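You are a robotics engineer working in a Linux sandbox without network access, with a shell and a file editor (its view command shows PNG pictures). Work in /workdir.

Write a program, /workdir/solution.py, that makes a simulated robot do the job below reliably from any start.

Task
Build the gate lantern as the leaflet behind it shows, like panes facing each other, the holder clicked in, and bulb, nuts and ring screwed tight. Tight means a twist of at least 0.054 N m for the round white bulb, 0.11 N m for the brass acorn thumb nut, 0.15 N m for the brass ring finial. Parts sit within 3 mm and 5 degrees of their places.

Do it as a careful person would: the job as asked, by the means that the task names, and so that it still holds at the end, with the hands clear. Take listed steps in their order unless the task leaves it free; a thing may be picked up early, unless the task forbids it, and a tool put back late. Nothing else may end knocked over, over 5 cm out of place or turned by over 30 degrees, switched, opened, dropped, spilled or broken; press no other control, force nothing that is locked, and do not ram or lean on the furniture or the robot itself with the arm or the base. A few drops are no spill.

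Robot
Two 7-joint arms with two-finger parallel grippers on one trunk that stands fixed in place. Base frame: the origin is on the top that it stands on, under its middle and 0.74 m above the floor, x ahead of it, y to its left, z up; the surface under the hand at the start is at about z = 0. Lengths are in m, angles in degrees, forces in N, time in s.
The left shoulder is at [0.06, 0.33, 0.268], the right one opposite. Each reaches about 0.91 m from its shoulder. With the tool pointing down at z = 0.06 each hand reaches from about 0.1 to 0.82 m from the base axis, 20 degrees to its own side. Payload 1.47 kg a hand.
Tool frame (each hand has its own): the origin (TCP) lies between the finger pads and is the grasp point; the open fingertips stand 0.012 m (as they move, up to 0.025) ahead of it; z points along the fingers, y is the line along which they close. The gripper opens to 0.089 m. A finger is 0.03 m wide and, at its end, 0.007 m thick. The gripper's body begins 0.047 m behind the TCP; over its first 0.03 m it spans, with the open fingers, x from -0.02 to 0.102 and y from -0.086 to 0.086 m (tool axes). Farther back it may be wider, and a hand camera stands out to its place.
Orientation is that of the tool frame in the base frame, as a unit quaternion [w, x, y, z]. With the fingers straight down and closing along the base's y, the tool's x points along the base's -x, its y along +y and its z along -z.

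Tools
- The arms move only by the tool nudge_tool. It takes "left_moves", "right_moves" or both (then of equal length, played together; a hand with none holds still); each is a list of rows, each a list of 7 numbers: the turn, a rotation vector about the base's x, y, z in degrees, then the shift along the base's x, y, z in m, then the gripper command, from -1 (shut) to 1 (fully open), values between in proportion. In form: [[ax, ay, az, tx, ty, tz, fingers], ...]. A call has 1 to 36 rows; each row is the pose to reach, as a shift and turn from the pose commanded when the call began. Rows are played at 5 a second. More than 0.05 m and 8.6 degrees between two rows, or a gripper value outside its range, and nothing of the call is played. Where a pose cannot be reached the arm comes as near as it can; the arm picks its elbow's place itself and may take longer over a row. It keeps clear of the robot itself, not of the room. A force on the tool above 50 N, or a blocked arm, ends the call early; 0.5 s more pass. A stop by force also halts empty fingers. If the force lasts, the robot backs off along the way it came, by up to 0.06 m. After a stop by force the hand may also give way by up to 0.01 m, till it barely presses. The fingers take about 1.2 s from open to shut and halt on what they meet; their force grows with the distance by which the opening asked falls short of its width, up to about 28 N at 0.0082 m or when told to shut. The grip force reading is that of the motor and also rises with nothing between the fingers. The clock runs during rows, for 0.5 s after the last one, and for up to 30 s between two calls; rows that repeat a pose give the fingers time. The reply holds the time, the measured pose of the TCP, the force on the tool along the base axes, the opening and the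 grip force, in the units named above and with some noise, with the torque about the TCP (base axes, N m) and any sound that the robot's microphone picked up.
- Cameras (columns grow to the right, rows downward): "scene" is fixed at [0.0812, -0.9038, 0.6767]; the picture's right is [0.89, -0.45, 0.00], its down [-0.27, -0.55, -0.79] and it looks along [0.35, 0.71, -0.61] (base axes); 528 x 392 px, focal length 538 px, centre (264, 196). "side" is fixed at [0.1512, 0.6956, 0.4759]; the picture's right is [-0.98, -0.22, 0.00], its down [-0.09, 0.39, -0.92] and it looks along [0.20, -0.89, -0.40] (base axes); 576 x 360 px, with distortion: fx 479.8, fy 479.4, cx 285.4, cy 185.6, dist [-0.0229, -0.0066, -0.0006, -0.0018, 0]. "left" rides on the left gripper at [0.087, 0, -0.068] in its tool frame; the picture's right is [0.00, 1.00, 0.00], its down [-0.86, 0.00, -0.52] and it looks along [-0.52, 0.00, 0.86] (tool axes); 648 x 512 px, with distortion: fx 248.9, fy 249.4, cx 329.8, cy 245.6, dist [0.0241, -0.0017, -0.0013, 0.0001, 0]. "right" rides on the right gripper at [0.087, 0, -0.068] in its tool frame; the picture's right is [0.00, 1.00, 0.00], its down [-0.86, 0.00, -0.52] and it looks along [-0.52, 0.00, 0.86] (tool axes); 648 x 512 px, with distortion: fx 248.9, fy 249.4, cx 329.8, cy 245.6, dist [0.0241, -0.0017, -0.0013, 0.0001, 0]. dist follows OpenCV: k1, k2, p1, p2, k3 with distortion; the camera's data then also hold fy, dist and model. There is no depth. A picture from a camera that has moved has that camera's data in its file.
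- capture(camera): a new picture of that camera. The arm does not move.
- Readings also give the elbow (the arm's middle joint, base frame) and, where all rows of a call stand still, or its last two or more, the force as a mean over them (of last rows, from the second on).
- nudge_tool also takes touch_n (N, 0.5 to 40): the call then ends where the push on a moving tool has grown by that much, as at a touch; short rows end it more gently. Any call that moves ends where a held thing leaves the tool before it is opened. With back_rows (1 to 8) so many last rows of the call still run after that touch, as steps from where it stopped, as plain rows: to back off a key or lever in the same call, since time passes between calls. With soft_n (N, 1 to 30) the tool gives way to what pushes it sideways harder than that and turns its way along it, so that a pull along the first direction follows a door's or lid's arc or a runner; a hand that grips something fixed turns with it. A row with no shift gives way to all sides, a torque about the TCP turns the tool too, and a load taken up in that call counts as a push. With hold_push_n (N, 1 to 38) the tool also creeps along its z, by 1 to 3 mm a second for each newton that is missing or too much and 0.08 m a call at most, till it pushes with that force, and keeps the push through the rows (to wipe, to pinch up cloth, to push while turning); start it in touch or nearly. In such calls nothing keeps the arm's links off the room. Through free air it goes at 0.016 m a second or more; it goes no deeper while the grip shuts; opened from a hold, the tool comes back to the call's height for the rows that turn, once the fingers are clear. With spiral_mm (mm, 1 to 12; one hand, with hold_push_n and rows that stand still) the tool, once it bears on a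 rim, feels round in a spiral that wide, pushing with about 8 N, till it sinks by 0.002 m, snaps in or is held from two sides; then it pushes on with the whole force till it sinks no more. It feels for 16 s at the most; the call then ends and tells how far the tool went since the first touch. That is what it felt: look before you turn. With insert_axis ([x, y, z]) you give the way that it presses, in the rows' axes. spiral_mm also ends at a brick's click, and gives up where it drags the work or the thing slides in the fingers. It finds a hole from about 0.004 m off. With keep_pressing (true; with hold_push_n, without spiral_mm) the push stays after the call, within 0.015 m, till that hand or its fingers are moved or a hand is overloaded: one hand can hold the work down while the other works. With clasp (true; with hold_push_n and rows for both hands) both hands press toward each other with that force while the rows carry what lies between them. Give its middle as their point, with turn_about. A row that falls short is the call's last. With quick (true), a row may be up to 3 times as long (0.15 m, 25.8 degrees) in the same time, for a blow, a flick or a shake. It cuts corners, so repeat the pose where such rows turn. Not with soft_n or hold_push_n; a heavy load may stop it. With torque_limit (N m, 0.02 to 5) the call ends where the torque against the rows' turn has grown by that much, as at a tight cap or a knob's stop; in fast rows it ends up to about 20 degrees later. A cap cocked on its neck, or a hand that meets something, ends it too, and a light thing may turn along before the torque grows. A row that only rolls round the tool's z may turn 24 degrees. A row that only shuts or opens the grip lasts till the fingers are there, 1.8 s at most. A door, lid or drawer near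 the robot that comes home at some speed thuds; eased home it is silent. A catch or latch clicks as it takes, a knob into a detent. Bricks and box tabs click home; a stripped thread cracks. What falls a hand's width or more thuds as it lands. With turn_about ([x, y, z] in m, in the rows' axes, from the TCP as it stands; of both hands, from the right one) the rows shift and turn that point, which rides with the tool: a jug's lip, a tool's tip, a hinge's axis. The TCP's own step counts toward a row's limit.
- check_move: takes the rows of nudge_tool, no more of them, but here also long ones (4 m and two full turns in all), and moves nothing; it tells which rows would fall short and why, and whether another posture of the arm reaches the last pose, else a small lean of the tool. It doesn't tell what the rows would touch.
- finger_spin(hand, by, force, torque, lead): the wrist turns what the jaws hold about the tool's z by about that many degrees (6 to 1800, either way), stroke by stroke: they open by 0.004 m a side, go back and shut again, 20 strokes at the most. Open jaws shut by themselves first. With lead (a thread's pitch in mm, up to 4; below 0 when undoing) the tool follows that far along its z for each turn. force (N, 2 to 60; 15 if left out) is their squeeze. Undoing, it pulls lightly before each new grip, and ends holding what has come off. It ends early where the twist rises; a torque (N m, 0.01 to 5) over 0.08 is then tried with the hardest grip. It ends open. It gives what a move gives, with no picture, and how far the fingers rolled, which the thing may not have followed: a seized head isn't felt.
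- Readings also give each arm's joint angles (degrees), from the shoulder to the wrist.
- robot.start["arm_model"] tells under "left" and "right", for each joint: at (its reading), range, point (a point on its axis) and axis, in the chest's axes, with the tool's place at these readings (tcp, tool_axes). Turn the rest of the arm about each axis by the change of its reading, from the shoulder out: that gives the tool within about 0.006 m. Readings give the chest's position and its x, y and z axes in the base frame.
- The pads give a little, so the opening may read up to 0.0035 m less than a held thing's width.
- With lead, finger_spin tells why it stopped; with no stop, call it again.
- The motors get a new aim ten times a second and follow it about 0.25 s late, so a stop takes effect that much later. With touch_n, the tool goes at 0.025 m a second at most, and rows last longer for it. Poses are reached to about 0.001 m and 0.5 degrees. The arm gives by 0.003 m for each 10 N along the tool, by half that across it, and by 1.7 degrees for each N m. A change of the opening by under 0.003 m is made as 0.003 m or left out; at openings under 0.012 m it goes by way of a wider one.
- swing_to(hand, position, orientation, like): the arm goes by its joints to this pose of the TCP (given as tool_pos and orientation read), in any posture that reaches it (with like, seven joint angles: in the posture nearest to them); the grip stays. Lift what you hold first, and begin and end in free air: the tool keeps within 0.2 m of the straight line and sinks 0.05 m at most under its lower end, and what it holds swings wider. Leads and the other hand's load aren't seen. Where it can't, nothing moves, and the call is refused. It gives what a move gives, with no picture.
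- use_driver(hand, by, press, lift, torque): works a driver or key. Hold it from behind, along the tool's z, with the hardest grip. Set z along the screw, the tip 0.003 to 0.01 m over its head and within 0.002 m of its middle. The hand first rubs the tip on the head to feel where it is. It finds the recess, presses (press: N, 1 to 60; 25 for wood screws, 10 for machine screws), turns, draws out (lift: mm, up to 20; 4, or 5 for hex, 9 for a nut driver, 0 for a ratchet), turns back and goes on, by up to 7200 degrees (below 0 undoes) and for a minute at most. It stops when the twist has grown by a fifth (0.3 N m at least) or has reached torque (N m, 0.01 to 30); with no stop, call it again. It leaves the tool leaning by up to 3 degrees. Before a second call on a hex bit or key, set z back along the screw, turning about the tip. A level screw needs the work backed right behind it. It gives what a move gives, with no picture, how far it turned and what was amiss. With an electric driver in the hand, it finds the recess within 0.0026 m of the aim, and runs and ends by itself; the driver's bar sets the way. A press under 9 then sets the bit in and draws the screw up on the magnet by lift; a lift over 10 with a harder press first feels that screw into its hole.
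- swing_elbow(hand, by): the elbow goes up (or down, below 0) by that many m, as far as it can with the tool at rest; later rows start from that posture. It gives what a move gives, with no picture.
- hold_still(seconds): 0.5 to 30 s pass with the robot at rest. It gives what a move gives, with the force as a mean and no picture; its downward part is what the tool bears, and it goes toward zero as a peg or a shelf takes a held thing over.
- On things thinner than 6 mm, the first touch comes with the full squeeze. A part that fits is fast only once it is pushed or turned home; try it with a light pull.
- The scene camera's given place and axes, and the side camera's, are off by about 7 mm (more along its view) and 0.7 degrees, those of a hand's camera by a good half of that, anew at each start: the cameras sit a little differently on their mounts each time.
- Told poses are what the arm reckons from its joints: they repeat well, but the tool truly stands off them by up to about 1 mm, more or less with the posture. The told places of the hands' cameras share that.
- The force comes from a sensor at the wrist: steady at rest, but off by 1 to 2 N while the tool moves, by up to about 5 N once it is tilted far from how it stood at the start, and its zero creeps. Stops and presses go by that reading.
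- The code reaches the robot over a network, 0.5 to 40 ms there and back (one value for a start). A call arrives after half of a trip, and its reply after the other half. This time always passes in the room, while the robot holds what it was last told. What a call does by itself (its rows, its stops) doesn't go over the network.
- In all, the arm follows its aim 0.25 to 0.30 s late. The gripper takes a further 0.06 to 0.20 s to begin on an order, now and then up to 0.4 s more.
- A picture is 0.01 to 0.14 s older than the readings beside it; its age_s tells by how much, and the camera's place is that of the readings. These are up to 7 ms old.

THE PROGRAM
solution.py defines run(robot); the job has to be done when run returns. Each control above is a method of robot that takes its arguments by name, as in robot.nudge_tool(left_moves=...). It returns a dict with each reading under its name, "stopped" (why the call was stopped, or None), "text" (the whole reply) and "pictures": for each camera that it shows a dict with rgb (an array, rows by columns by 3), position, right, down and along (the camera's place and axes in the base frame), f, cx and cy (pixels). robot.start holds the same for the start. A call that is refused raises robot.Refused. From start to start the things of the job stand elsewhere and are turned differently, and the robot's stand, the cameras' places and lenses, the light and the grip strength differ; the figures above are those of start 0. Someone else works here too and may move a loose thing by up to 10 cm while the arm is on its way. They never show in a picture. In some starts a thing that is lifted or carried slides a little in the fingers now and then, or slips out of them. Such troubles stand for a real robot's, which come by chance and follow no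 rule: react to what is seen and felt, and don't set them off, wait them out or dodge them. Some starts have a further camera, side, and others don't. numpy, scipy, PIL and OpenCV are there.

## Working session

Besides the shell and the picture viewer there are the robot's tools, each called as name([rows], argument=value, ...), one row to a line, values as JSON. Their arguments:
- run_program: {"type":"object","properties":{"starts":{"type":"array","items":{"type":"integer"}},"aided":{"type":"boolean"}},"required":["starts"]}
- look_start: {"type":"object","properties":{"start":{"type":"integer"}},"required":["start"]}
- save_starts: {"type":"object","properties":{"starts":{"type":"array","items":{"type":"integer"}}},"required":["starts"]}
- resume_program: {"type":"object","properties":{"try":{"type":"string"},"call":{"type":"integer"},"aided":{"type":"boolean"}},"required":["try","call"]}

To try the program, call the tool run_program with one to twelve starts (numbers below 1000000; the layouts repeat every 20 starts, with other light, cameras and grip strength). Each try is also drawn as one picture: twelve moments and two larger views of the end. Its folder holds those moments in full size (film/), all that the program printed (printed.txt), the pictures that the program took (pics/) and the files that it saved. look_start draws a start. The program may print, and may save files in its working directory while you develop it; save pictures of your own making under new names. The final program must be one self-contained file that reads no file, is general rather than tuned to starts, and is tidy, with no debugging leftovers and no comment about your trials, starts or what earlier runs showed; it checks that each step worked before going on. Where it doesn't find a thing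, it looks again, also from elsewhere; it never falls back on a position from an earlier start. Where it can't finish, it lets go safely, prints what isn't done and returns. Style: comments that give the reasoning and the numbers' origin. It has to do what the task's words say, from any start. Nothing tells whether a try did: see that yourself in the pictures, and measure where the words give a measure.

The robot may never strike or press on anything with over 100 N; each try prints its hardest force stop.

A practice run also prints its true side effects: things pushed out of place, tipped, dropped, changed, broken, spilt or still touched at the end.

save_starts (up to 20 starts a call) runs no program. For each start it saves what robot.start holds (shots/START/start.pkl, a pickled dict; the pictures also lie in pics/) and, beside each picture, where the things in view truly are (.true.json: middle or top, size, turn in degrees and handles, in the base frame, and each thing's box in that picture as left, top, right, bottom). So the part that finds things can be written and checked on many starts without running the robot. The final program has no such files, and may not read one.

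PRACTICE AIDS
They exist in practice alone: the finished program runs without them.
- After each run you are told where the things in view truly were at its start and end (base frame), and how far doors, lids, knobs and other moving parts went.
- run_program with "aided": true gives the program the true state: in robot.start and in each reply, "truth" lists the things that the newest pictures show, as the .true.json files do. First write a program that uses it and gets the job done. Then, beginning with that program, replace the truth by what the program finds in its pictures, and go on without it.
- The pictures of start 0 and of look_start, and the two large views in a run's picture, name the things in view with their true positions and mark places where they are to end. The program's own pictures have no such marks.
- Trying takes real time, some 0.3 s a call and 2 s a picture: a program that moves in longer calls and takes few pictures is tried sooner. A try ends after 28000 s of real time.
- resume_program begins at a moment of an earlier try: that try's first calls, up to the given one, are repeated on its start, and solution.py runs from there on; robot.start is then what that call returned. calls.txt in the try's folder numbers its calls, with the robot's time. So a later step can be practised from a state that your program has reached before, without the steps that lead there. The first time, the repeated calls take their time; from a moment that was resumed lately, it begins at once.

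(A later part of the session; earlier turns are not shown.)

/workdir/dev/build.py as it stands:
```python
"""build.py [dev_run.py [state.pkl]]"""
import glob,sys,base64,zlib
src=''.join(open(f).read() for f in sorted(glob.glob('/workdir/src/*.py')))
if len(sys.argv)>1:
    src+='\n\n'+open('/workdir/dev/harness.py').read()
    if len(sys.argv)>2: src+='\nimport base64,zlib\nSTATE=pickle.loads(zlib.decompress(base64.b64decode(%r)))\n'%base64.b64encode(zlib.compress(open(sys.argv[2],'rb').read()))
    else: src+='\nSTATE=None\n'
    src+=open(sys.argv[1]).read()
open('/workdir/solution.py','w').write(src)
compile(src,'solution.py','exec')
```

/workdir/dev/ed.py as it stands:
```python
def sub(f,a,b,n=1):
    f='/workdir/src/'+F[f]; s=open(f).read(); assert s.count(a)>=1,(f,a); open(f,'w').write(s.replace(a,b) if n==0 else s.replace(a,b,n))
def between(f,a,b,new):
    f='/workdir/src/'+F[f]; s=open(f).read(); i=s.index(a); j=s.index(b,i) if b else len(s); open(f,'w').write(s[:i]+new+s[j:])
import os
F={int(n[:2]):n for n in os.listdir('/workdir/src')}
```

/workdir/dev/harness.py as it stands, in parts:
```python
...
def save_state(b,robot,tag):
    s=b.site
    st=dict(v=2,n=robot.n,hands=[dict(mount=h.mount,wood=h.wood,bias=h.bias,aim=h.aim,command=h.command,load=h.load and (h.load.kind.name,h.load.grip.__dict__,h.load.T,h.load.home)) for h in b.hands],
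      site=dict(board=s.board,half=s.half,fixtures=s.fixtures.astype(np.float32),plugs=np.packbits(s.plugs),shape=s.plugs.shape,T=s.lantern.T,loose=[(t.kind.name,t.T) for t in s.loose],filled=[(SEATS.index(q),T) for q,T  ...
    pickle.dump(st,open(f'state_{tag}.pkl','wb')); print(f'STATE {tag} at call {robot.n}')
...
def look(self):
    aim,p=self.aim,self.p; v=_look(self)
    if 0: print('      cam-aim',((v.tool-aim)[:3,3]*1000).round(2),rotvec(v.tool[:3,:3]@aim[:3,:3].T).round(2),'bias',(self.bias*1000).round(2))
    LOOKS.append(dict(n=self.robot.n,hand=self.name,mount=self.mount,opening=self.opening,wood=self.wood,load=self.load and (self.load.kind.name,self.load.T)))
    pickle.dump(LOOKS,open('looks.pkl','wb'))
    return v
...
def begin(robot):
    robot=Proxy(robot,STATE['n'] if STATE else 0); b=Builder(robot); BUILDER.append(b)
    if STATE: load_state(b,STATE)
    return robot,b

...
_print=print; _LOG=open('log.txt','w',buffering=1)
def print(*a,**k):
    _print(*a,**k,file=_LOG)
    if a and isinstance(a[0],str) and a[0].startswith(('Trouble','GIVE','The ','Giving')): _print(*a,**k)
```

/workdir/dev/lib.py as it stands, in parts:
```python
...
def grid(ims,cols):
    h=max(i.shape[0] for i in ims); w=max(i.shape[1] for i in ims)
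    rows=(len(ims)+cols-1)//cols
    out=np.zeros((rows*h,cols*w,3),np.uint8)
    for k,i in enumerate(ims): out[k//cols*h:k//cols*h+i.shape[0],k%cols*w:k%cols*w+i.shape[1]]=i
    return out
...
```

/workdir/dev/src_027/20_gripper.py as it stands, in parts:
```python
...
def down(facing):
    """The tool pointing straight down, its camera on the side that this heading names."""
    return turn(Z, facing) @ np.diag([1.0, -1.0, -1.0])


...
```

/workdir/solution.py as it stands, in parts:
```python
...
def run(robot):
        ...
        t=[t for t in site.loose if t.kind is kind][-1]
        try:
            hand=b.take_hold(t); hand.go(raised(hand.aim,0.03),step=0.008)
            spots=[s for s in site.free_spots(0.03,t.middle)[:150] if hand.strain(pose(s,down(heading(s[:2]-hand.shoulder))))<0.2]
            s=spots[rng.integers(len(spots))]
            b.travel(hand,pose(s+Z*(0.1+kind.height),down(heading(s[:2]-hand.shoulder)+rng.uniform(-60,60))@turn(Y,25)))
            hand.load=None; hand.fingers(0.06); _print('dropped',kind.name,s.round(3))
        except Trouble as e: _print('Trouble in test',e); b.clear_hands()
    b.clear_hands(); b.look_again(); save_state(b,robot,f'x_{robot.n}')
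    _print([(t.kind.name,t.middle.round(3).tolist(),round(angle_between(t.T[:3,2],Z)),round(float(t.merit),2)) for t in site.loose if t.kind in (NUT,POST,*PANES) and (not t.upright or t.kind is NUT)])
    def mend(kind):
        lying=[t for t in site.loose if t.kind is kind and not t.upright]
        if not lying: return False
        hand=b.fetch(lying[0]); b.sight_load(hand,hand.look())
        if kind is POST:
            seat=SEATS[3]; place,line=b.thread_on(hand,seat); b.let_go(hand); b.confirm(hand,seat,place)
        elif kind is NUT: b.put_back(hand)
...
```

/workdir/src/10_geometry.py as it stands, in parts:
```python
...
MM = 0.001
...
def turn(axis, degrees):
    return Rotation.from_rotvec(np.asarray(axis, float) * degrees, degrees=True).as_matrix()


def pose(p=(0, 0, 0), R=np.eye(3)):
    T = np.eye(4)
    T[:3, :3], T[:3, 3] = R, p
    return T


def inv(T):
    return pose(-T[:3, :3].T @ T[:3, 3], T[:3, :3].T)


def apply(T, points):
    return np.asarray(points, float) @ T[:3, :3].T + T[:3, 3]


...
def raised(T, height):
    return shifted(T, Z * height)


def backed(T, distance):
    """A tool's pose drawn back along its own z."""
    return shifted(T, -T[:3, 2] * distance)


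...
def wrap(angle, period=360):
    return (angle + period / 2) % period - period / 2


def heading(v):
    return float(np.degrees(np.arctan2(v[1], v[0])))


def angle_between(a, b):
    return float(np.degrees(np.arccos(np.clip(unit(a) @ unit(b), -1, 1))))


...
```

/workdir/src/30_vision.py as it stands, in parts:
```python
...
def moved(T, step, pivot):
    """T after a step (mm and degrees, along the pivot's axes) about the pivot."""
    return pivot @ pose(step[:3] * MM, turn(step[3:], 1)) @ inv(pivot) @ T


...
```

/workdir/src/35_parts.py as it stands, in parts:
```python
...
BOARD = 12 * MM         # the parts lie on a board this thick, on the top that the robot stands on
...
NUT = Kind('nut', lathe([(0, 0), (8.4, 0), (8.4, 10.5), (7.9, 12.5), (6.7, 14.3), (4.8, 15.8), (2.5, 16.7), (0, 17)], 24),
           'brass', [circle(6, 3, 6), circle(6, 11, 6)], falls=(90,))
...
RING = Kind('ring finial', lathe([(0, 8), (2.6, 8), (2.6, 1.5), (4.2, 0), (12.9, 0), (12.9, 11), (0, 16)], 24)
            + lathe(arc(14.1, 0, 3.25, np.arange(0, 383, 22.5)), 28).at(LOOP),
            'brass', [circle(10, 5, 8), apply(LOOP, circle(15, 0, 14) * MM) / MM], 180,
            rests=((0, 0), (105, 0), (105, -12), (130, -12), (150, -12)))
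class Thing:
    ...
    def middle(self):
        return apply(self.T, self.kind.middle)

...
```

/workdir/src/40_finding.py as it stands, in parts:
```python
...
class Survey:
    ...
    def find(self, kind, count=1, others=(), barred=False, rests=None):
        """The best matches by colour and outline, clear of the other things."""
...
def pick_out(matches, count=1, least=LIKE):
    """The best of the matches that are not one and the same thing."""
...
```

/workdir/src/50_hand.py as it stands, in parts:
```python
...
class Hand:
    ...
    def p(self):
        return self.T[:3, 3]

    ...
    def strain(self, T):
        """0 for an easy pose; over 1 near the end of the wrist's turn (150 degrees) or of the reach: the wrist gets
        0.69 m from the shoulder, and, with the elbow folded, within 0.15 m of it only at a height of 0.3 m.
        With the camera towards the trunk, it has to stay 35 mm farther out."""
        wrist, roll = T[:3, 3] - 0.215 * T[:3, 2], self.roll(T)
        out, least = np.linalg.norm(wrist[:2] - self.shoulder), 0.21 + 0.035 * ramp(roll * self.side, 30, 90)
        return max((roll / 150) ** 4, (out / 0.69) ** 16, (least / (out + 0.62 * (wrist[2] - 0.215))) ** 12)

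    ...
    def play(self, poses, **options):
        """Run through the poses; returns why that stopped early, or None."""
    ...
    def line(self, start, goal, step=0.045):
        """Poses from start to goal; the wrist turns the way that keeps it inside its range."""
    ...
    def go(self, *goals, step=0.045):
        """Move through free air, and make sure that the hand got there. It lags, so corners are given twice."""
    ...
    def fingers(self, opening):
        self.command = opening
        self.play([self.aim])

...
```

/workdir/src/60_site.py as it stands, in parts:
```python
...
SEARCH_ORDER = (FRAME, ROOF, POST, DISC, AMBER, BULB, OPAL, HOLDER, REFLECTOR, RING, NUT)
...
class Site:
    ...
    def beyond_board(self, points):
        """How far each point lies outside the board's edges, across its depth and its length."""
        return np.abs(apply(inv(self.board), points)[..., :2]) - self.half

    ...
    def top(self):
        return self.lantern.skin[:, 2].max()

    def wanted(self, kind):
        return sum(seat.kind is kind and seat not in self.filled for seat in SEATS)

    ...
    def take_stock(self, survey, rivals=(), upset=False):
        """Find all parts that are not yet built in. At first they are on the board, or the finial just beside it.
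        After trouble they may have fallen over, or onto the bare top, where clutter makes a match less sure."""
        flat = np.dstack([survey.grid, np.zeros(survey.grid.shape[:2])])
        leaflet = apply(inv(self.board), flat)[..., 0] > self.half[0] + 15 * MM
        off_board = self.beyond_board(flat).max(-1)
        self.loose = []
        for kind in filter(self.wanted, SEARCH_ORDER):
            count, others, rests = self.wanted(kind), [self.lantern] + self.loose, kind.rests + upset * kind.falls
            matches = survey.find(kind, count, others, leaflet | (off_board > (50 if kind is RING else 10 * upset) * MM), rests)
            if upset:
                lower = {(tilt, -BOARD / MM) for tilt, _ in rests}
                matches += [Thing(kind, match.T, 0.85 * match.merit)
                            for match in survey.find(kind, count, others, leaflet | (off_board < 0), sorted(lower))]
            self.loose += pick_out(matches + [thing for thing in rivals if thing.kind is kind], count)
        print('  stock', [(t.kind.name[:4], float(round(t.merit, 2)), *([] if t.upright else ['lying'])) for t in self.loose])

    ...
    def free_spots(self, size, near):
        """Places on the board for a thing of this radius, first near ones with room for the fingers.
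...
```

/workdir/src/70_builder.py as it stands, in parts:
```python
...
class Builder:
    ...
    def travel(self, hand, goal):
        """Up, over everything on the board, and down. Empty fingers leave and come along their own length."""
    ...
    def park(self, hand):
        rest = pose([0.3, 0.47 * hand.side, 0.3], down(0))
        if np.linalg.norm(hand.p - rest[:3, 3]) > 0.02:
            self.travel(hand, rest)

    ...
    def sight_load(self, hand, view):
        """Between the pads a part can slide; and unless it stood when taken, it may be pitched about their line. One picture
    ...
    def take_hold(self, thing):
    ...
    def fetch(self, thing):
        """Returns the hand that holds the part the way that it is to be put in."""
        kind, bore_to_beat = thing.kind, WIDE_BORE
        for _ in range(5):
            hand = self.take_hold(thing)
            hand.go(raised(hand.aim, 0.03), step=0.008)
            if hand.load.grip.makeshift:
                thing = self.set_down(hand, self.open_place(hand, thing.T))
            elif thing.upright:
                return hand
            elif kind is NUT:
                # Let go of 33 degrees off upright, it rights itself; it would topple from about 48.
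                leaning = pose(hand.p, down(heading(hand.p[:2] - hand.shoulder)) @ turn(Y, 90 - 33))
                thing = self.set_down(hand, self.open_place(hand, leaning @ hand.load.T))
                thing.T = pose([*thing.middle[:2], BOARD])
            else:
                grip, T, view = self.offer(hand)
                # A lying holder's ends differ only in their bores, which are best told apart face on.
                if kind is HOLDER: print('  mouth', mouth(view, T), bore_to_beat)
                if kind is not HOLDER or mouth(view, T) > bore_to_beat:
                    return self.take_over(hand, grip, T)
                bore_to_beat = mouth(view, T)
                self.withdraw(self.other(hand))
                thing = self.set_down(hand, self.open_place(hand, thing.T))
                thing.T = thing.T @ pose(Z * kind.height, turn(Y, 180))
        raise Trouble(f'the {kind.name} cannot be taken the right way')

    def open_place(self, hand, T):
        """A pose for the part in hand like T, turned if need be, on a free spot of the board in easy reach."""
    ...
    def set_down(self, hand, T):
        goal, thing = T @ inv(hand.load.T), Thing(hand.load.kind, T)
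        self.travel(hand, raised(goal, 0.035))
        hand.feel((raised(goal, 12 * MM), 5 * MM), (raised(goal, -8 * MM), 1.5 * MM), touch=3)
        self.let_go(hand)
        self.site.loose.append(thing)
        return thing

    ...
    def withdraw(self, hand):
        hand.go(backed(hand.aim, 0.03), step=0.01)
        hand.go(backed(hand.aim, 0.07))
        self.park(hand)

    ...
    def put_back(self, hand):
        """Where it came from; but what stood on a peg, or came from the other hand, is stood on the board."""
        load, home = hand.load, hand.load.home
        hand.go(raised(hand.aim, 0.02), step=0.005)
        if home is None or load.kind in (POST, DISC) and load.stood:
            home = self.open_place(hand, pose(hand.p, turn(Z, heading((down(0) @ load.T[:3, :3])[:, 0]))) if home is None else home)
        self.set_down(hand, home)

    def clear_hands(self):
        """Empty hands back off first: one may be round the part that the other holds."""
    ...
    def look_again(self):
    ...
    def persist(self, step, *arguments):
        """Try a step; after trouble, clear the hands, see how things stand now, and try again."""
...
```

View /workdir/v/drops.png

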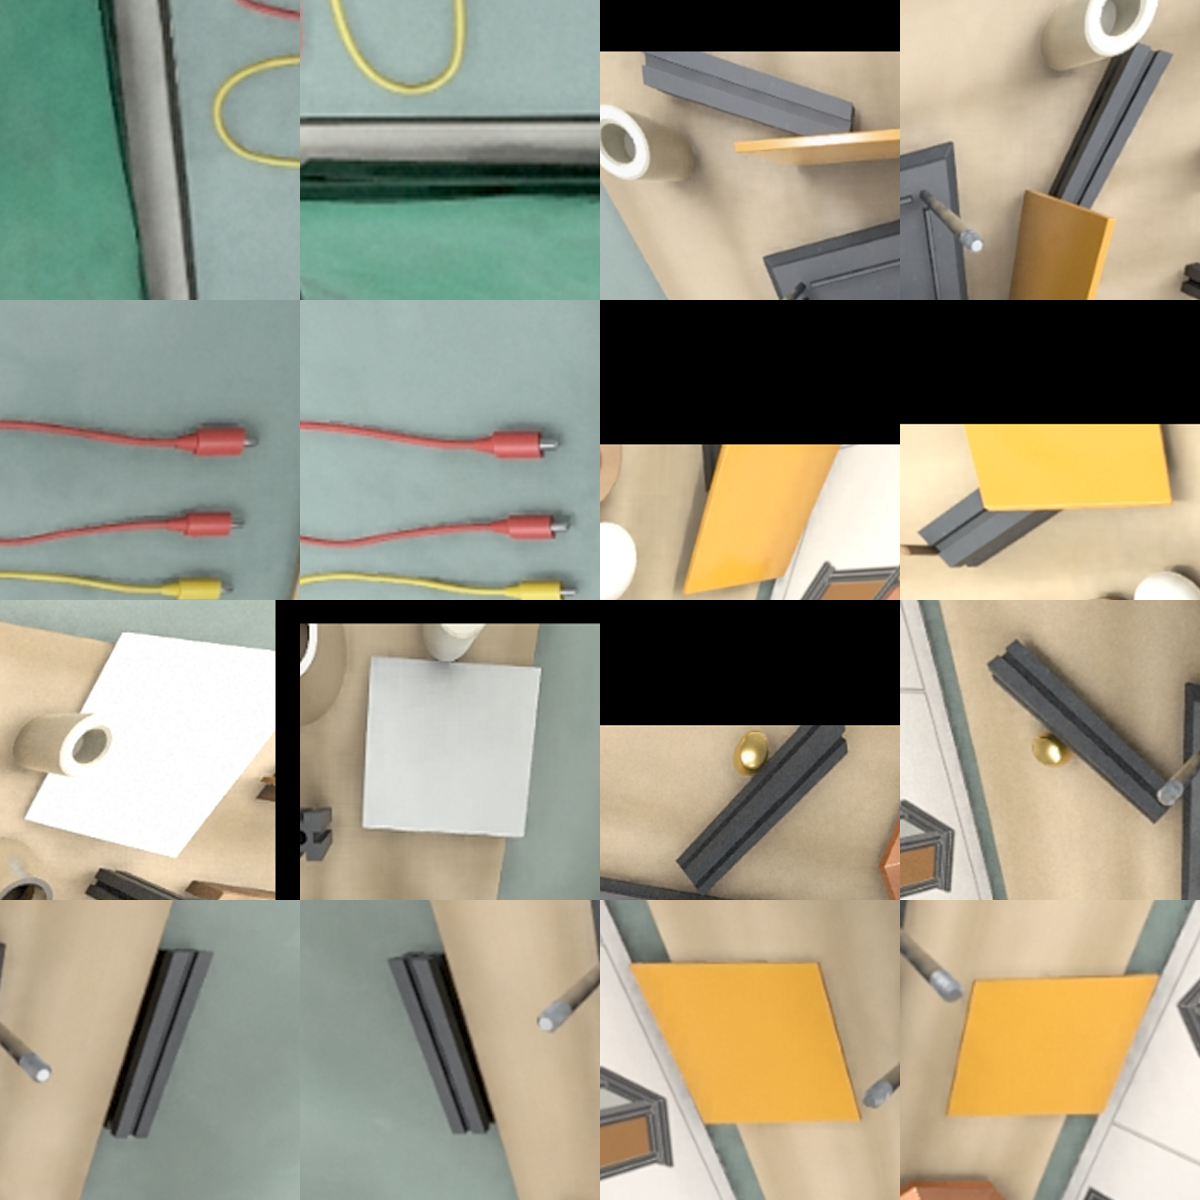

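```bash
cd /workdir; grep -B12 -A3 "Trouble-DROP" runs/034_start43/log.txt | cut -c1-260; cd dev;  cat > e5.py <<'E'
from ed import *
between(60,'''        """Find all parts that are not yet built in.''',"        print('  stock'",'''        """Find all parts that are not yet built in. At first they are on the board, or the finial just beside it.
        After trouble they may have fallen over; and what is not on the board is sought on the bare top."""
        flat = np.dstack([survey.grid, np.zeros(survey.grid.shape[:2])])
        leaflet = apply(inv(self.board), flat)[..., 0] > self.half[0] + 15 * MM
        off_board = self.beyond_board(flat).max(-1)
        self.loose = []
        for kind in filter(self.wanted, SEARCH_ORDER):
            count, others, rests = self.wanted(kind), [self.lantern] + self.loose, kind.rests + upset * kind.falls
            matches = survey.find(kind, count, others, leaflet | (off_board > (50 if kind is RING else 10 * upset) * MM), rests)
            matches += [thing for thing in rivals if thing.kind is kind]
            if len(pick_out(matches, count)) < count:
                lower = sorted({(tilt, -BOARD / MM) for tilt, _ in rests})
                matches += pick_out(survey.find(kind, count, others, leaflet | (off_board < 0), lower), count - len(pick_out(matches, count)))
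            self.loose += pick_out(matches, count)
''')
sub(70,"""                thing = self.set_down(hand, self.open_place(hand, thing.T))
            elif thing.upright:""","""                # What lies across the line from the shoulder can be taken either way round.
                yaw = 0 if thing.upright else wrap(heading(hand.p[:2] - hand.shoulder) + 90 - heading(thing.T[:3, 2]), 180)
                thing = self.set_down(hand, self.open_place(hand, moved(thing.T, np.r_[0, 0, 0, 0, 0, yaw], pose(thing.middle))))
            elif thing.upright:""")
sub(70,"""                hand.go(backed(hand.aim, 0.03), step=0.01)
            self.park(hand)""","""                hand.play(hand.line(hand.aim, backed(hand.aim, 0.03), 0.01))
            self.park(hand)""")
E
python e5.py; cd ..
cat > dev/r6.py <<'E'
def run(robot):
    robot,b=begin(robot)
    b.persist(b.get_bearings); site=b.site
    rng=np.random.default_rng(int(abs(site.lantern.T[1,3])*1e6))
    def knock():
        t=[t for t in site.loose if t.kind is NUT and t.upright and t.merit!=2][-1]
        hand=b.take_hold(t); hand.go(raised(hand.aim,0.03),step=0.008)
        spots=[s for s in site.free_spots(0.03,t.middle)[:250] if hand.strain(pose(s,down(heading(s[:2]-hand.shoulder))))<0.2]
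        s=spots[rng.integers(len(spots))]
        b.travel(hand,pose(s+Z*0.2,down(heading(s[:2]-hand.shoulder)+rng.uniform(-60,60))@turn(Y,60)))
        hand.go(raised(hand.aim,-0.1))
        hand.load=None; hand.fingers(0.06); _print('dropped',s.round(3))
    for _ in range(3): b.persist(knock)
    b.clear_hands(); b.look_again(); save_state(b,robot,f'x_{robot.n}')
    _print([(t.middle.round(3).tolist(),round(angle_between(t.T[:3,2],Z)),round(float(t.merit),2)) for t in site.loose if t.kind is NUT])
    def mend():
        lying=[t for t in site.loose if t.kind is NUT and not t.upright]
        if not lying: return False
        hand=b.fetch(lying[0]); b.sight_load(hand,hand.look()); b.put_back(hand)
        _print('mended'); return True
    for _ in range(3):
        if not b.persist(mend): break
E
python dev/build.py dev/r6.py
```

```text
   [201] t=437.4 nudge r 1  p=[469.7, -445.5, 41.5] F=[-0.1, 0.2, -0.5] Mz=0.01 w=29.7/0.0 j=[-2, 12, -13, 138, 5, 30, -80] ez=0.54 
   [202] t=438.5 nudge r 3  p=[469.8, -445.5, 71.9] F=[-0.5, 0.3, -0.6] Mz=0.0 w=29.7/0.1 j=[-2, 7, -14, 138, 3, 36, -78] ez=0.55 
  grip right 6.0 3.0 0.06 makeshift 76 12 [-21.3   0.    8.5] [ 0.  0. -1.] [ 0.   -1.    0.01]
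   [203] t=441.2 nudge r 9  p=[469.0, -445.3, 65.7] F=[-0.1, 0.3, -0.7] Mz=0.0 w=49.5/0.1 j=[-2, 8, -14, 138, 3, 35, -78] ez=0.55 
   [204] capture right
  seen [ 0.4 -0.2  0. ] [-0.  -0.   0.6] 0.64
  grip right 6.0 3.0 0.06 makeshift 76 12 [-21.3   0.    8.5] [ 0.  0. -1.] [ 0. -1. -0.]
   [205] t=442.8 nudge r 3  p=[470.4, -445.4, 64.5] F=[0.3, -0.4, -0.4] Mz=0.02 w=29.7/0.2 j=[-2, 8, -14, 138, 3, 34, -78] ez=0.55 
   [206] t=444.3 nudge r 5 {'touch_n': 4.0} p=[470.3, -444.4, 42.5] F=[-0.2, 0.1, -0.8] Mz=0.01 w=29.7/0.0 j=[-2, 12, -13, 138, 5, 30, -80] ez=0.54 
   [207] t=445.6 nudge r 1  p=[470.3, -444.4, 42.5] F=[0.1, -0.1, -0.5] Mz=0.01 w=17.1/27.9 j=[-2, 12, -13, 138, 5, 30, -80] ez=0.54 
   [208] t=447.0 nudge r 4  p=[470.4, -444.5, 72.8] F=[0.2, 0.1, -0.6] Mz=0.01 w=17.1/28.2 j=[-2, 7, -14, 138, 3, 35, -78] ez=0.55 
   [209] t=448.7 nudge r 9  p=[469.6, -444.8, 183.5] F=[0.2, 0.1, -0.4] Mz=0.02 w=0.0/22.0 j=[-2, -6, -14, 131, -2, 55, -75] ez=0.57 heard: thud stopped in row 7: the held thing left the tool; the commanded pose is now the measured one
Trouble-DROP nut tool [ 0.469 -0.445  0.183] foot z 0.162
   [210] t=449.8 nudge r 1  p=[470.1, -445.1, 183.4] F=[0.2, 0.3, -0.5] Mz=0.01 w=14.1/0.1 j=[-2, -6, -14, 131, -2, 55, -75] ez=0.57 
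    FELL [([0.237, -0.26, 0.021], -147.0, 0), ([0.482, -0.458, 0.021], -132.0, 90)]
   [211] t=451.0 nudge r 3  p=[469.2, -444.8, 214.0] F=[-0.3, 0.1, -0.3] Mz=0.01 w=14.1/0.0 j=[-2, -8, -13, 128, -2, 60, -74] ez=0.56 
```

run_program(starts=[34,35,47], aided=true)

```text
start 34: the program ran to its end; ended at 513 s after 234 calls; force stops 1, the hardest at 50 N; side effects: none; picture: runs/035_start34/film.png
truly, at the start (base frame, m): silver cone reflector middle [0.335, 0.18, 0.032], turned -90.0 degrees; grooved corner post middle [0.255, 0.255, 0.06], turned -90.0 degrees; amber pane middle [0.255, 0.345, 0.056], turned -90.0 degrees; grooved corner post middle [0.325, 0.255, 0.06], turned -90.0 degrees; opal pane middle [0.325, 0.345, 0.056], turned -90.0 degrees; grooved corner post middle [0.395, 0.255, 0.06], turned -90.0 degrees; amber pane middle [0.395, 0.345, 0.056], turned -90.0 degrees; grooved corner post middle [0.465, 0.255, 0.06], turned -90.0 degrees; opal pane middle [0.465, 0.345, 0.056], turned -90.0 degrees; square top frame middle [0.345, -0.12, 0.031], turned -90.0 degrees; copper lantern roof middle [0.47, -0.12, 0.047], turned -90.0 degrees; black rain disc middle [0.34, -0.245, 0.027], turned -90.0 degrees; ivory lamp holder middle [0.255, 0.17, 0.035], turned -90.0 degrees; round white bulb middle [0.415, 0.175, 0.049], turned -90.0 degrees; brass acorn thumb nut middle [0.245, -0.08, 0.021], turned -90.0 degrees; brass acorn thumb nut middle [0.245, -0.135, 0.021], turned -90.0 degrees
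truly, at the end (base frame, m): silver cone reflector middle [0.335, 0.18, 0.032], turned -90.0 degrees; grooved corner post middle [0.255, 0.255, 0.06], turned -90.0 degrees; amber pane middle [0.255, 0.345, 0.056], turned -90.0 degrees; grooved corner post middle [0.325, 0.255, 0.06], turned -90.0 degrees; opal pane middle [0.325, 0.345, 0.056], turned -90.0 degrees; grooved corner post middle [0.395, 0.255, 0.06], turned -90.0 degrees; amber pane middle [0.395, 0.345, 0.056], turned -90.0 degrees; grooved corner post middle [0.465, 0.255, 0.06], turned -90.0 degrees; opal pane middle [0.465, 0.345, 0.056], turned -90.0 degrees; square top frame middle [0.345, -0.12, 0.031], turned -90.0 degrees; copper lantern roof middle [0.47, -0.12, 0.047], turned -90.0 degrees; black rain disc middle [0.34, -0.245, 0.027], turned -90.0 degrees; ivory lamp holder middle [0.255, 0.17, 0.035], turned -90.0 degrees; round white bulb middle [0.415, 0.175, 0.049], turned -90.0 degrees; brass acorn thumb nut middle [0.245, -0.08, 0.021], turned -90.0 degrees; brass acorn thumb nut middle [0.424, -0.271, 0.021], turned 152.0 degrees
Trouble: the nut is not where it was.
Trouble: the right hand did not get to [0.461 0.085 0.112]: stopped in row 3 (right hand): the force on the tool passed its limit at 50 N (the readings are from after the stop); the commanded pose is now the measured one.
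dropped [ 0.461 -0.275  0.012]
dropped [ 0.471 -0.265  0.012]
Trouble: the right hand did not get to [0.491 0.095 0.112]: None.
Trouble: the right hand did not get to [0.494 0.096 0.135]: None.
dropped [ 0.471 -0.195  0.012]
[([0.246, -0.079, 0.021], 0, 0.71), ([0.225, -0.237, 0.02], 0, 0.7), ([0.424, -0.271, 0.02], 0, 0.62), ([0.491, -0.185, 0.021], 0, 0.47)]

start 35: the program ran to its end; ended at 717 s after 324 calls; force stops 1, the hardest at 50 N; side effects: pressed on tool cabinet with the arm or base; picture: runs/035_start35/film.png
truly, at the start (base frame, m): silver cone reflector middle [0.285, 0.13, 0.032], turned -90.0 degrees; grooved corner post middle [0.205, 0.205, 0.06], turned -90.0 degrees; amber pane middle [0.205, 0.295, 0.056], turned -90.0 degrees; grooved corner post middle [0.275, 0.205, 0.06], turned -90.0 degrees; opal pane middle [0.275, 0.295, 0.056], turned -90.0 degrees; grooved corner post middle [0.345, 0.205, 0.06], turned -90.0 degrees; amber pane middle [0.345, 0.295, 0.056], turned -90.0 degrees; grooved corner post middle [0.415, 0.205, 0.06], turned -90.0 degrees; opal pane middle [0.415, 0.295, 0.056], turned -90.0 degrees; square top frame middle [0.295, -0.17, 0.031], turned -90.0 degrees; copper lantern roof middle [0.42, -0.17, 0.047], turned -90.0 degrees; black rain disc middle [0.29, -0.295, 0.027], turned -90.0 degrees; ivory lamp holder middle [0.205, 0.12, 0.035], turned -90.0 degrees; round white bulb middle [0.365, 0.125, 0.049], turned -90.0 degrees; brass acorn thumb nut middle [0.195, -0.13, 0.021], turned -90.0 degrees; brass acorn thumb nut middle [0.195, -0.185, 0.021], turned -90.0 degrees
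truly, at the end (base frame, m): silver cone reflector middle [0.285, 0.13, 0.032], turned -90.0 degrees; grooved corner post middle [0.205, 0.205, 0.06], turned -90.0 degrees; amber pane middle [0.205, 0.295, 0.056], turned -90.0 degrees; grooved corner post middle [0.275, 0.205, 0.06], turned -90.0 degrees; opal pane middle [0.275, 0.295, 0.056], turned -90.0 degrees; grooved corner post middle [0.345, 0.205, 0.06], turned -90.0 degrees; amber pane middle [0.345, 0.295, 0.056], turned -90.0 degrees; grooved corner post middle [0.415, 0.205, 0.06], turned -90.0 degrees; opal pane middle [0.415, 0.295, 0.056], turned -90.0 degrees; square top frame middle [0.295, -0.17, 0.031], turned -90.0 degrees; copper lantern roof middle [0.42, -0.17, 0.047], turned -90.0 degrees; black rain disc middle [0.29, -0.295, 0.027], turned -90.0 degrees; ivory lamp holder middle [0.205, 0.12, 0.035], turned -90.0 degrees; round white bulb middle [0.365, 0.125, 0.049], turned -90.0 degrees; brass acorn thumb nut middle [0.195, -0.13, 0.021], turned -90.0 degrees; brass acorn thumb nut middle [0.389, -0.111, 0.021], turned -68.0 degrees
Trouble: the right hand did not get to [0.411 0.004 0.112]: None.
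Trouble: the right hand did not get to [0.414 0.006 0.139]: None.
Trouble: the right hand did not get to [0.441 0.034 0.112]: stopped in row 3 (right hand): the force on the tool passed its limit at 50 N (the readings are from after the stop); the commanded pose is now the measured one.
Trouble: the right hand did not get to [ 0.351 -0.306  0.212]: stopped in row 14 (right hand): the arm was blocked; the commanded pose is now the measured one.
dropped [ 0.421 -0.306  0.012]
Trouble: the right hand did not get to [ 0.341 -0.266  0.212]: stopped in row 14 (right hand): the arm was blocked; the commanded pose is now the measured one.
dropped [ 0.331 -0.256  0.012]
Trouble: the right hand did not get to [ 0.411 -0.286  0.112]: stopped in row 2 (right hand): the arm was blocked (forearm on something outside); the commanded pose is now the measured one.
dropped [ 0.411 -0.086  0.012]
[([0.194, -0.129, 0.021], 0, 0.77), ([0.386, -0.308, 0.02], 0, 0.71), ([0.389, -0.111, 0.021], 0, 0.55)]

start 47: the program ran to its end; ended at 297 s after 135 calls; force stops 0; side effects: none; picture: runs/035_start47/film.png
truly, at the start (base frame, m): silver cone reflector middle [0.335, 0.18, 0.032], turned -90.0 degrees; grooved corner post middle [0.255, 0.255, 0.06], turned -90.0 degrees; amber pane middle [0.255, 0.345, 0.056], turned -90.0 degrees; grooved corner post middle [0.325, 0.255, 0.06], turned -90.0 degrees; opal pane middle [0.325, 0.345, 0.056], turned -90.0 degrees; grooved corner post middle [0.395, 0.255, 0.06], turned -90.0 degrees; amber pane middle [0.395, 0.345, 0.056], turned -90.0 degrees; grooved corner post middle [0.465, 0.255, 0.06], turned -90.0 degrees; opal pane middle [0.465, 0.345, 0.056], turned -90.0 degrees; square top frame middle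 [0.345, -0.12, 0.031], turned -90.0 degrees; copper lantern roof middle [0.47, -0.12, 0.047], turned -90.0 degrees; black rain disc middle [0.34, -0.245, 0.027], turned -90.0 degrees; ivory lamp holder middle [0.255, 0.17, 0.035], turned -90.0 degrees; round white bulb middle [0.44, 0.155, 0.028], turned 26.0 degrees; brass acorn thumb nut middle [0.245, -0.08, 0.021], turned -90.0 degrees; brass acorn thumb nut middle [0.245, -0.135, 0.021], turned -90.0 degrees
truly, at the end (base frame, m): silver cone reflector middle [0.335, 0.18, 0.032], turned -90.0 degrees; grooved corner post middle [0.255, 0.255, 0.06], turned -90.0 degrees; amber pane middle [0.255, 0.345, 0.056], turned -90.0 degrees; grooved corner post middle [0.325, 0.255, 0.06], turned -90.0 degrees; opal pane middle [0.325, 0.345, 0.056], turned -90.0 degrees; grooved corner post middle [0.395, 0.255, 0.06], turned -90.0 degrees; amber pane middle [0.395, 0.345, 0.056], turned -90.0 degrees; grooved corner post middle [0.465, 0.255, 0.06], turned -90.0 degrees; opal pane middle [0.465, 0.345, 0.056], turned -90.0 degrees; square top frame middle [0.345, -0.12, 0.031], turned -90.0 degrees; copper lantern roof middle [0.47, -0.12, 0.047], turned -90.0 degrees; black rain disc middle [0.34, -0.245, 0.027], turned -90.0 degrees; ivory lamp holder middle [0.255, 0.17, 0.035], turned -90.0 degrees; round white bulb middle [0.44, 0.155, 0.028], turned 26.0 degrees; brass acorn thumb nut middle [0.245, -0.08, 0.021], turned -90.0 degrees; brass acorn thumb nut middle [0.242, 0.1, 0.021], turned -13.0 degrees
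dropped [ 0.47  -0.264  0.012]
dropped [ 0.43  -0.234  0.012]
dropped [0.25  0.126 0.012]
[([0.245, -0.079, 0.021], 0, 0.72), ([0.43, -0.253, 0.021], 0, 0.64), ([0.245, 0.098, 0.021], 0, 0.57), ([0.372, 0.463, 0.008], 90, 0.35)]
Trouble: the nut is not where it was.
```

```bash
cd /workdir; grep -B2 "blocked\|passed its limit\|out of reach" runs/035_start35/log.txt | grep -v "^Trouble" | cut -c1-330 | head -40
```

```text
   [90] t=214.1 nudge r 4  p=[195.5, -184.8, 71.4] F=[-0.1, 0.4, -0.4] Mz=0.01 w=16.8/27.8 j=[16, -40, 39, 173, 30, 53, -20] ez=0.52 
   [91] t=218.9 nudge r 17  p=[441.9, 33.6, 211.9] F=[0.5, 0.9, 0.0] Mz=-0.1 w=16.8/27.9 j=[-39, -50, 96, 145, 34, -6, 32] ez=0.45 
   [92] t=220.3 nudge r 3  p=[441.9, 32.5, 117.1] F=[0.4, 0.9, -0.7] Mz=-0.12 w=16.8/27.4 j=[-54, -54, 116, 144, 35, -19, 40] ez=0.42 stops so far: 1, the hardest at 50 N stopped in row 3: the force on the tool passed its limit at 50 N (the readings are from after the stop); the commanded pose is now the measured one
--
   [133] t=313.3 nudge r 1  p=[182.6, -297.0, 42.9] F=[-0.2, 0.5, -0.1] Mz=0.04 w=16.8/27.8 j=[-15, -32, 39, 175, 22, 58, -17] ez=0.54 stops so far: 1, the hardest at 50 N
   [134] t=314.6 nudge r 4  p=[183.2, -296.8, 73.8] F=[-0.2, 0.5, -0.2] Mz=0.04 w=16.8/27.5 j=[-14, -40, 36, 173, 22, 69, -19] ez=0.52 stops so far: 1, the hardest at 50 N
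   [135] t=319.6 nudge r 16  p=[298.0, -303.2, 212.1] F=[0.0, 1.2, -0.3] Mz=-0.08 w=16.8/27.5 j=[36, -96, -26, 179, -42, 71, 27] ez=0.29 right hand out of reach, approached as far as the arm can: row 13 (row 13: joint 2, 4 at its end (1 is at the shoulder); short by 0.006 m and 4.0 degrees) the right forearm leant on something, 
--
   [140] t=330.0 nudge r 4  p=[182.8, -297.0, 73.2] F=[-0.8, 0.6, -0.3] Mz=0.05 w=28.7/0.0 j=[50, -43, -42, 173, -26, 70, 22] ez=0.51 hardest press of base, trunk or arm so far: 52 N stops so far: 2, the hardest at 50 N
   [141] t=333.4 nudge r 10  p=[301.2, -469.1, 299.8] F=[-0.6, 1.1, 0.0] Mz=0.01 w=28.7/0.0 j=[39, -62, -41, 136, -36, 98, 12] ez=0.44 hardest press of base, trunk or arm so far: 52 N stops so far: 2, the hardest at 50 N
   [142] t=335.0 swing r  {'by': 0.12000000000000005} p=[300.7, -469.3, 299.9] F=[-0.2, 0.8, -0.1] Mz=0.01 w=28.7/0.1 j=[-18, -40, -8, 139, -6, 81, -24] ez=0.53 right hand out of reach, approached as far as the arm can: row 1 hardest press of base, trunk or arm so far: 52 N stops so far: 2, the hardest at 50 N
--
   [155] capture left
   [156] t=358.1 nudge l 12  p=[249.0, 280.7, 260.8] F=[0.2, 0.3, 0.2] Mz=0.0 w=88.7/0.0 j=[37, -63, -14, 155, -13, 87, -59] ez=0.45 hardest press of base, trunk or arm so far: 52 N stops so far: 2, the hardest at 50 N
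   [157] t=359.1 swing l  {'by': 0.11300000000000004} p=[249.4, 280.0, 260.7] F=[0.1, 0.3, 0.3] Mz=0.0 w=88.7/0.1 j=[28, -61, -8, 155, -7, 86, -66] ez=0.46 left hand out of reach, approached as far as the arm can: row 1 hardest press of base, trunk or arm so far: 52 N stops so far: 2, the hardest at 50 N
--
   [187] t=431.4 nudge r 1  p=[183.0, -297.2, 43.7] F=[-0.6, 0.6, -0.1] Mz=0.05 w=16.8/28.5 j=[45, -32, -39, 175, -23, 58, 17] ez=0.54 hardest press of base, trunk or arm so far: 52 N stops so far: 2, the hardest at 50 N
   [188] t=432.8 nudge r 4  p=[182.4, -297.4, 73.8] F=[-0.6, 0.6, -0.6] Mz=0.04 w=16.8/27.6 j=[44, -41, -35, 174, -22, 68, 18] ez=0.52 hardest press of base, trunk or arm so far: 52 N stops so far: 2, the hardest at 50 N
   [189] t=437.1 nudge r 17  p=[295.5, -275.4, 210.5] F=[0.0, 1.2, -0.5] Mz=-0.1 w=16.8/28.1 j=[52, -92, -21, 179, -48, 75, 49] ez=0.31 the right upper arm leant on something, up to 159 N hardest press of base, trunk or arm so far: 153 N stops so far: 3, the hardest at 50 N stopped in row 14: the arm was blocked; the commanded p
--
   [194] t=447.4 nudge r 3  p=[182.8, -297.1, 74.3] F=[-0.4, 0.8, -0.4] Mz=0.05 w=28.7/0.1 j=[61, -53, -57, 172, -37, 78, 32] ez=0.47 hardest press of base, trunk or arm so far: 153 N stops so far: 3, the hardest at 50 N
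   [195] t=450.1 nudge r 10  p=[299.8, -471.2, 300.4] F=[-0.6, 0.8, -0.1] Mz=-0.01 w=28.7/0.0 j=[51, -72, -43, 134, -42, 106, 21] ez=0.40 hardest press of base, trunk or arm so far: 153 N stops so far: 3, the hardest at 50 N
   [196] t=451.9 swing r  {'by': 0.16400000000000003} p=[300.2, -470.4, 299.5] F=[-0.3, 1.1, -0.2] Mz=0.0 w=28.7/0.1 j=[-19, -40, -8, 139, -6, 81, -24] ez=0.53 right hand out of reach, approached as far as the arm can: row 1 hardest press of base, trunk or arm so far: 153 N stops so far: 3, the hardest at 50 N
--
   [241] t=554.5 nudge r 4  p=[387.7, -307.1, 69.5] F=[0.0, 0.9, -0.2] Mz=0.0 w=16.8/27.6 j=[78, -37, -79, 154, -52, 48, -33] ez=0.51 hardest press of base, trunk or arm so far: 153 N stops so far: 3, the hardest at 50 N
   [242] t=557.7 nudge r 13  p=[411.6, -284.9, 211.4] F=[0.4, 1.4, 0.0] Mz=-0.02 w=16.8/28.0 j=[54, -87, -84, 158, -39, 44, -54] ez=0.29 hardest press of base, trunk or arm so far: 153 N stops so far: 3, the hardest at 50 N
   [243] t=558.5 swing r  {'by': 0.27190000000000003} p=[412.1, -285.2, 213.2] F=[0.7, 1.4, 0.1] Mz=0.0 w=16.8/27.8 j=[54, -85, -83, 158, -36, 43, -56] ez=0.30 right hand out of reach, approached as far as the arm can: row 1 the right forearm leant on something, up to 19 N hardest press of base, trunk or arm so far: 153 N stops 
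   [244] t=560.2 nudge r 3  p=[424.4, -278.6, 202.5] F=[0.6, 1.4, -0.1] Mz=-0.01 w=16.8/28.3 j=[58, -84, -86, 157, -38, 39, -56] ez=0.30 the right forearm leant on something, up to 58 N hardest press of base, trunk or arm so far: 153 N stops so far: 5, the hardest at 50 N stopped in row 2: the arm was blocked (forearm on somethi
--
   [252] capture right
   [253] t=578.2 nudge r 12  p=[249.7, -280.9, 260.3] F=[-0.1, 1.0, 0.0] Mz=0.01 w=88.4/0.0 j=[61, -71, -27, 153, -26, 95, -41] ez=0.41 hardest press of base, trunk or arm so far: 153 N stops so far: 5, the hardest at 50 N
   [254] t=579.6 swing r  {'by': 0.15200000000000008} p=[250.1, -280.7, 260.6] F=[0.0, 1.3, 0.3] Mz=0.0 w=88.4/0.0 j=[24, -61, -6, 155, -6, 85, -68] ez=0.46 right hand out of reach, approached as far as the arm can: row 1 hardest press of base, trunk or arm so far: 153 N stops so far: 5, the hardest at 50 N
--
   [264] capture left
   [265] t=597.7 nudge l 12  p=[249.2, 280.4, 260.7] F=[0.3, 0.2, 0.0] Mz=0.01 w=88.7/0.1 j=[45, -65, -19, 154, -17, 89, -53] ez=0.44 hardest press of base, trunk or arm so far: 153 N stops so far: 5, the hardest at 50 N
   [266] t=598.9 swing l  {'by': 0.12200000000000005} p=[249.6, 280.3, 261.6] F=[0.4, 0.1, 0.3] Mz=0.0 w=88.7/0.1 j=[25, -61, -7, 155, -6, 86, -68] ez=0.46 left hand out of reach, approached as far as the arm can: row 1 hardest press of base, trunk or arm so far: 153 N stops so far: 5, the hardest at 50 N
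```

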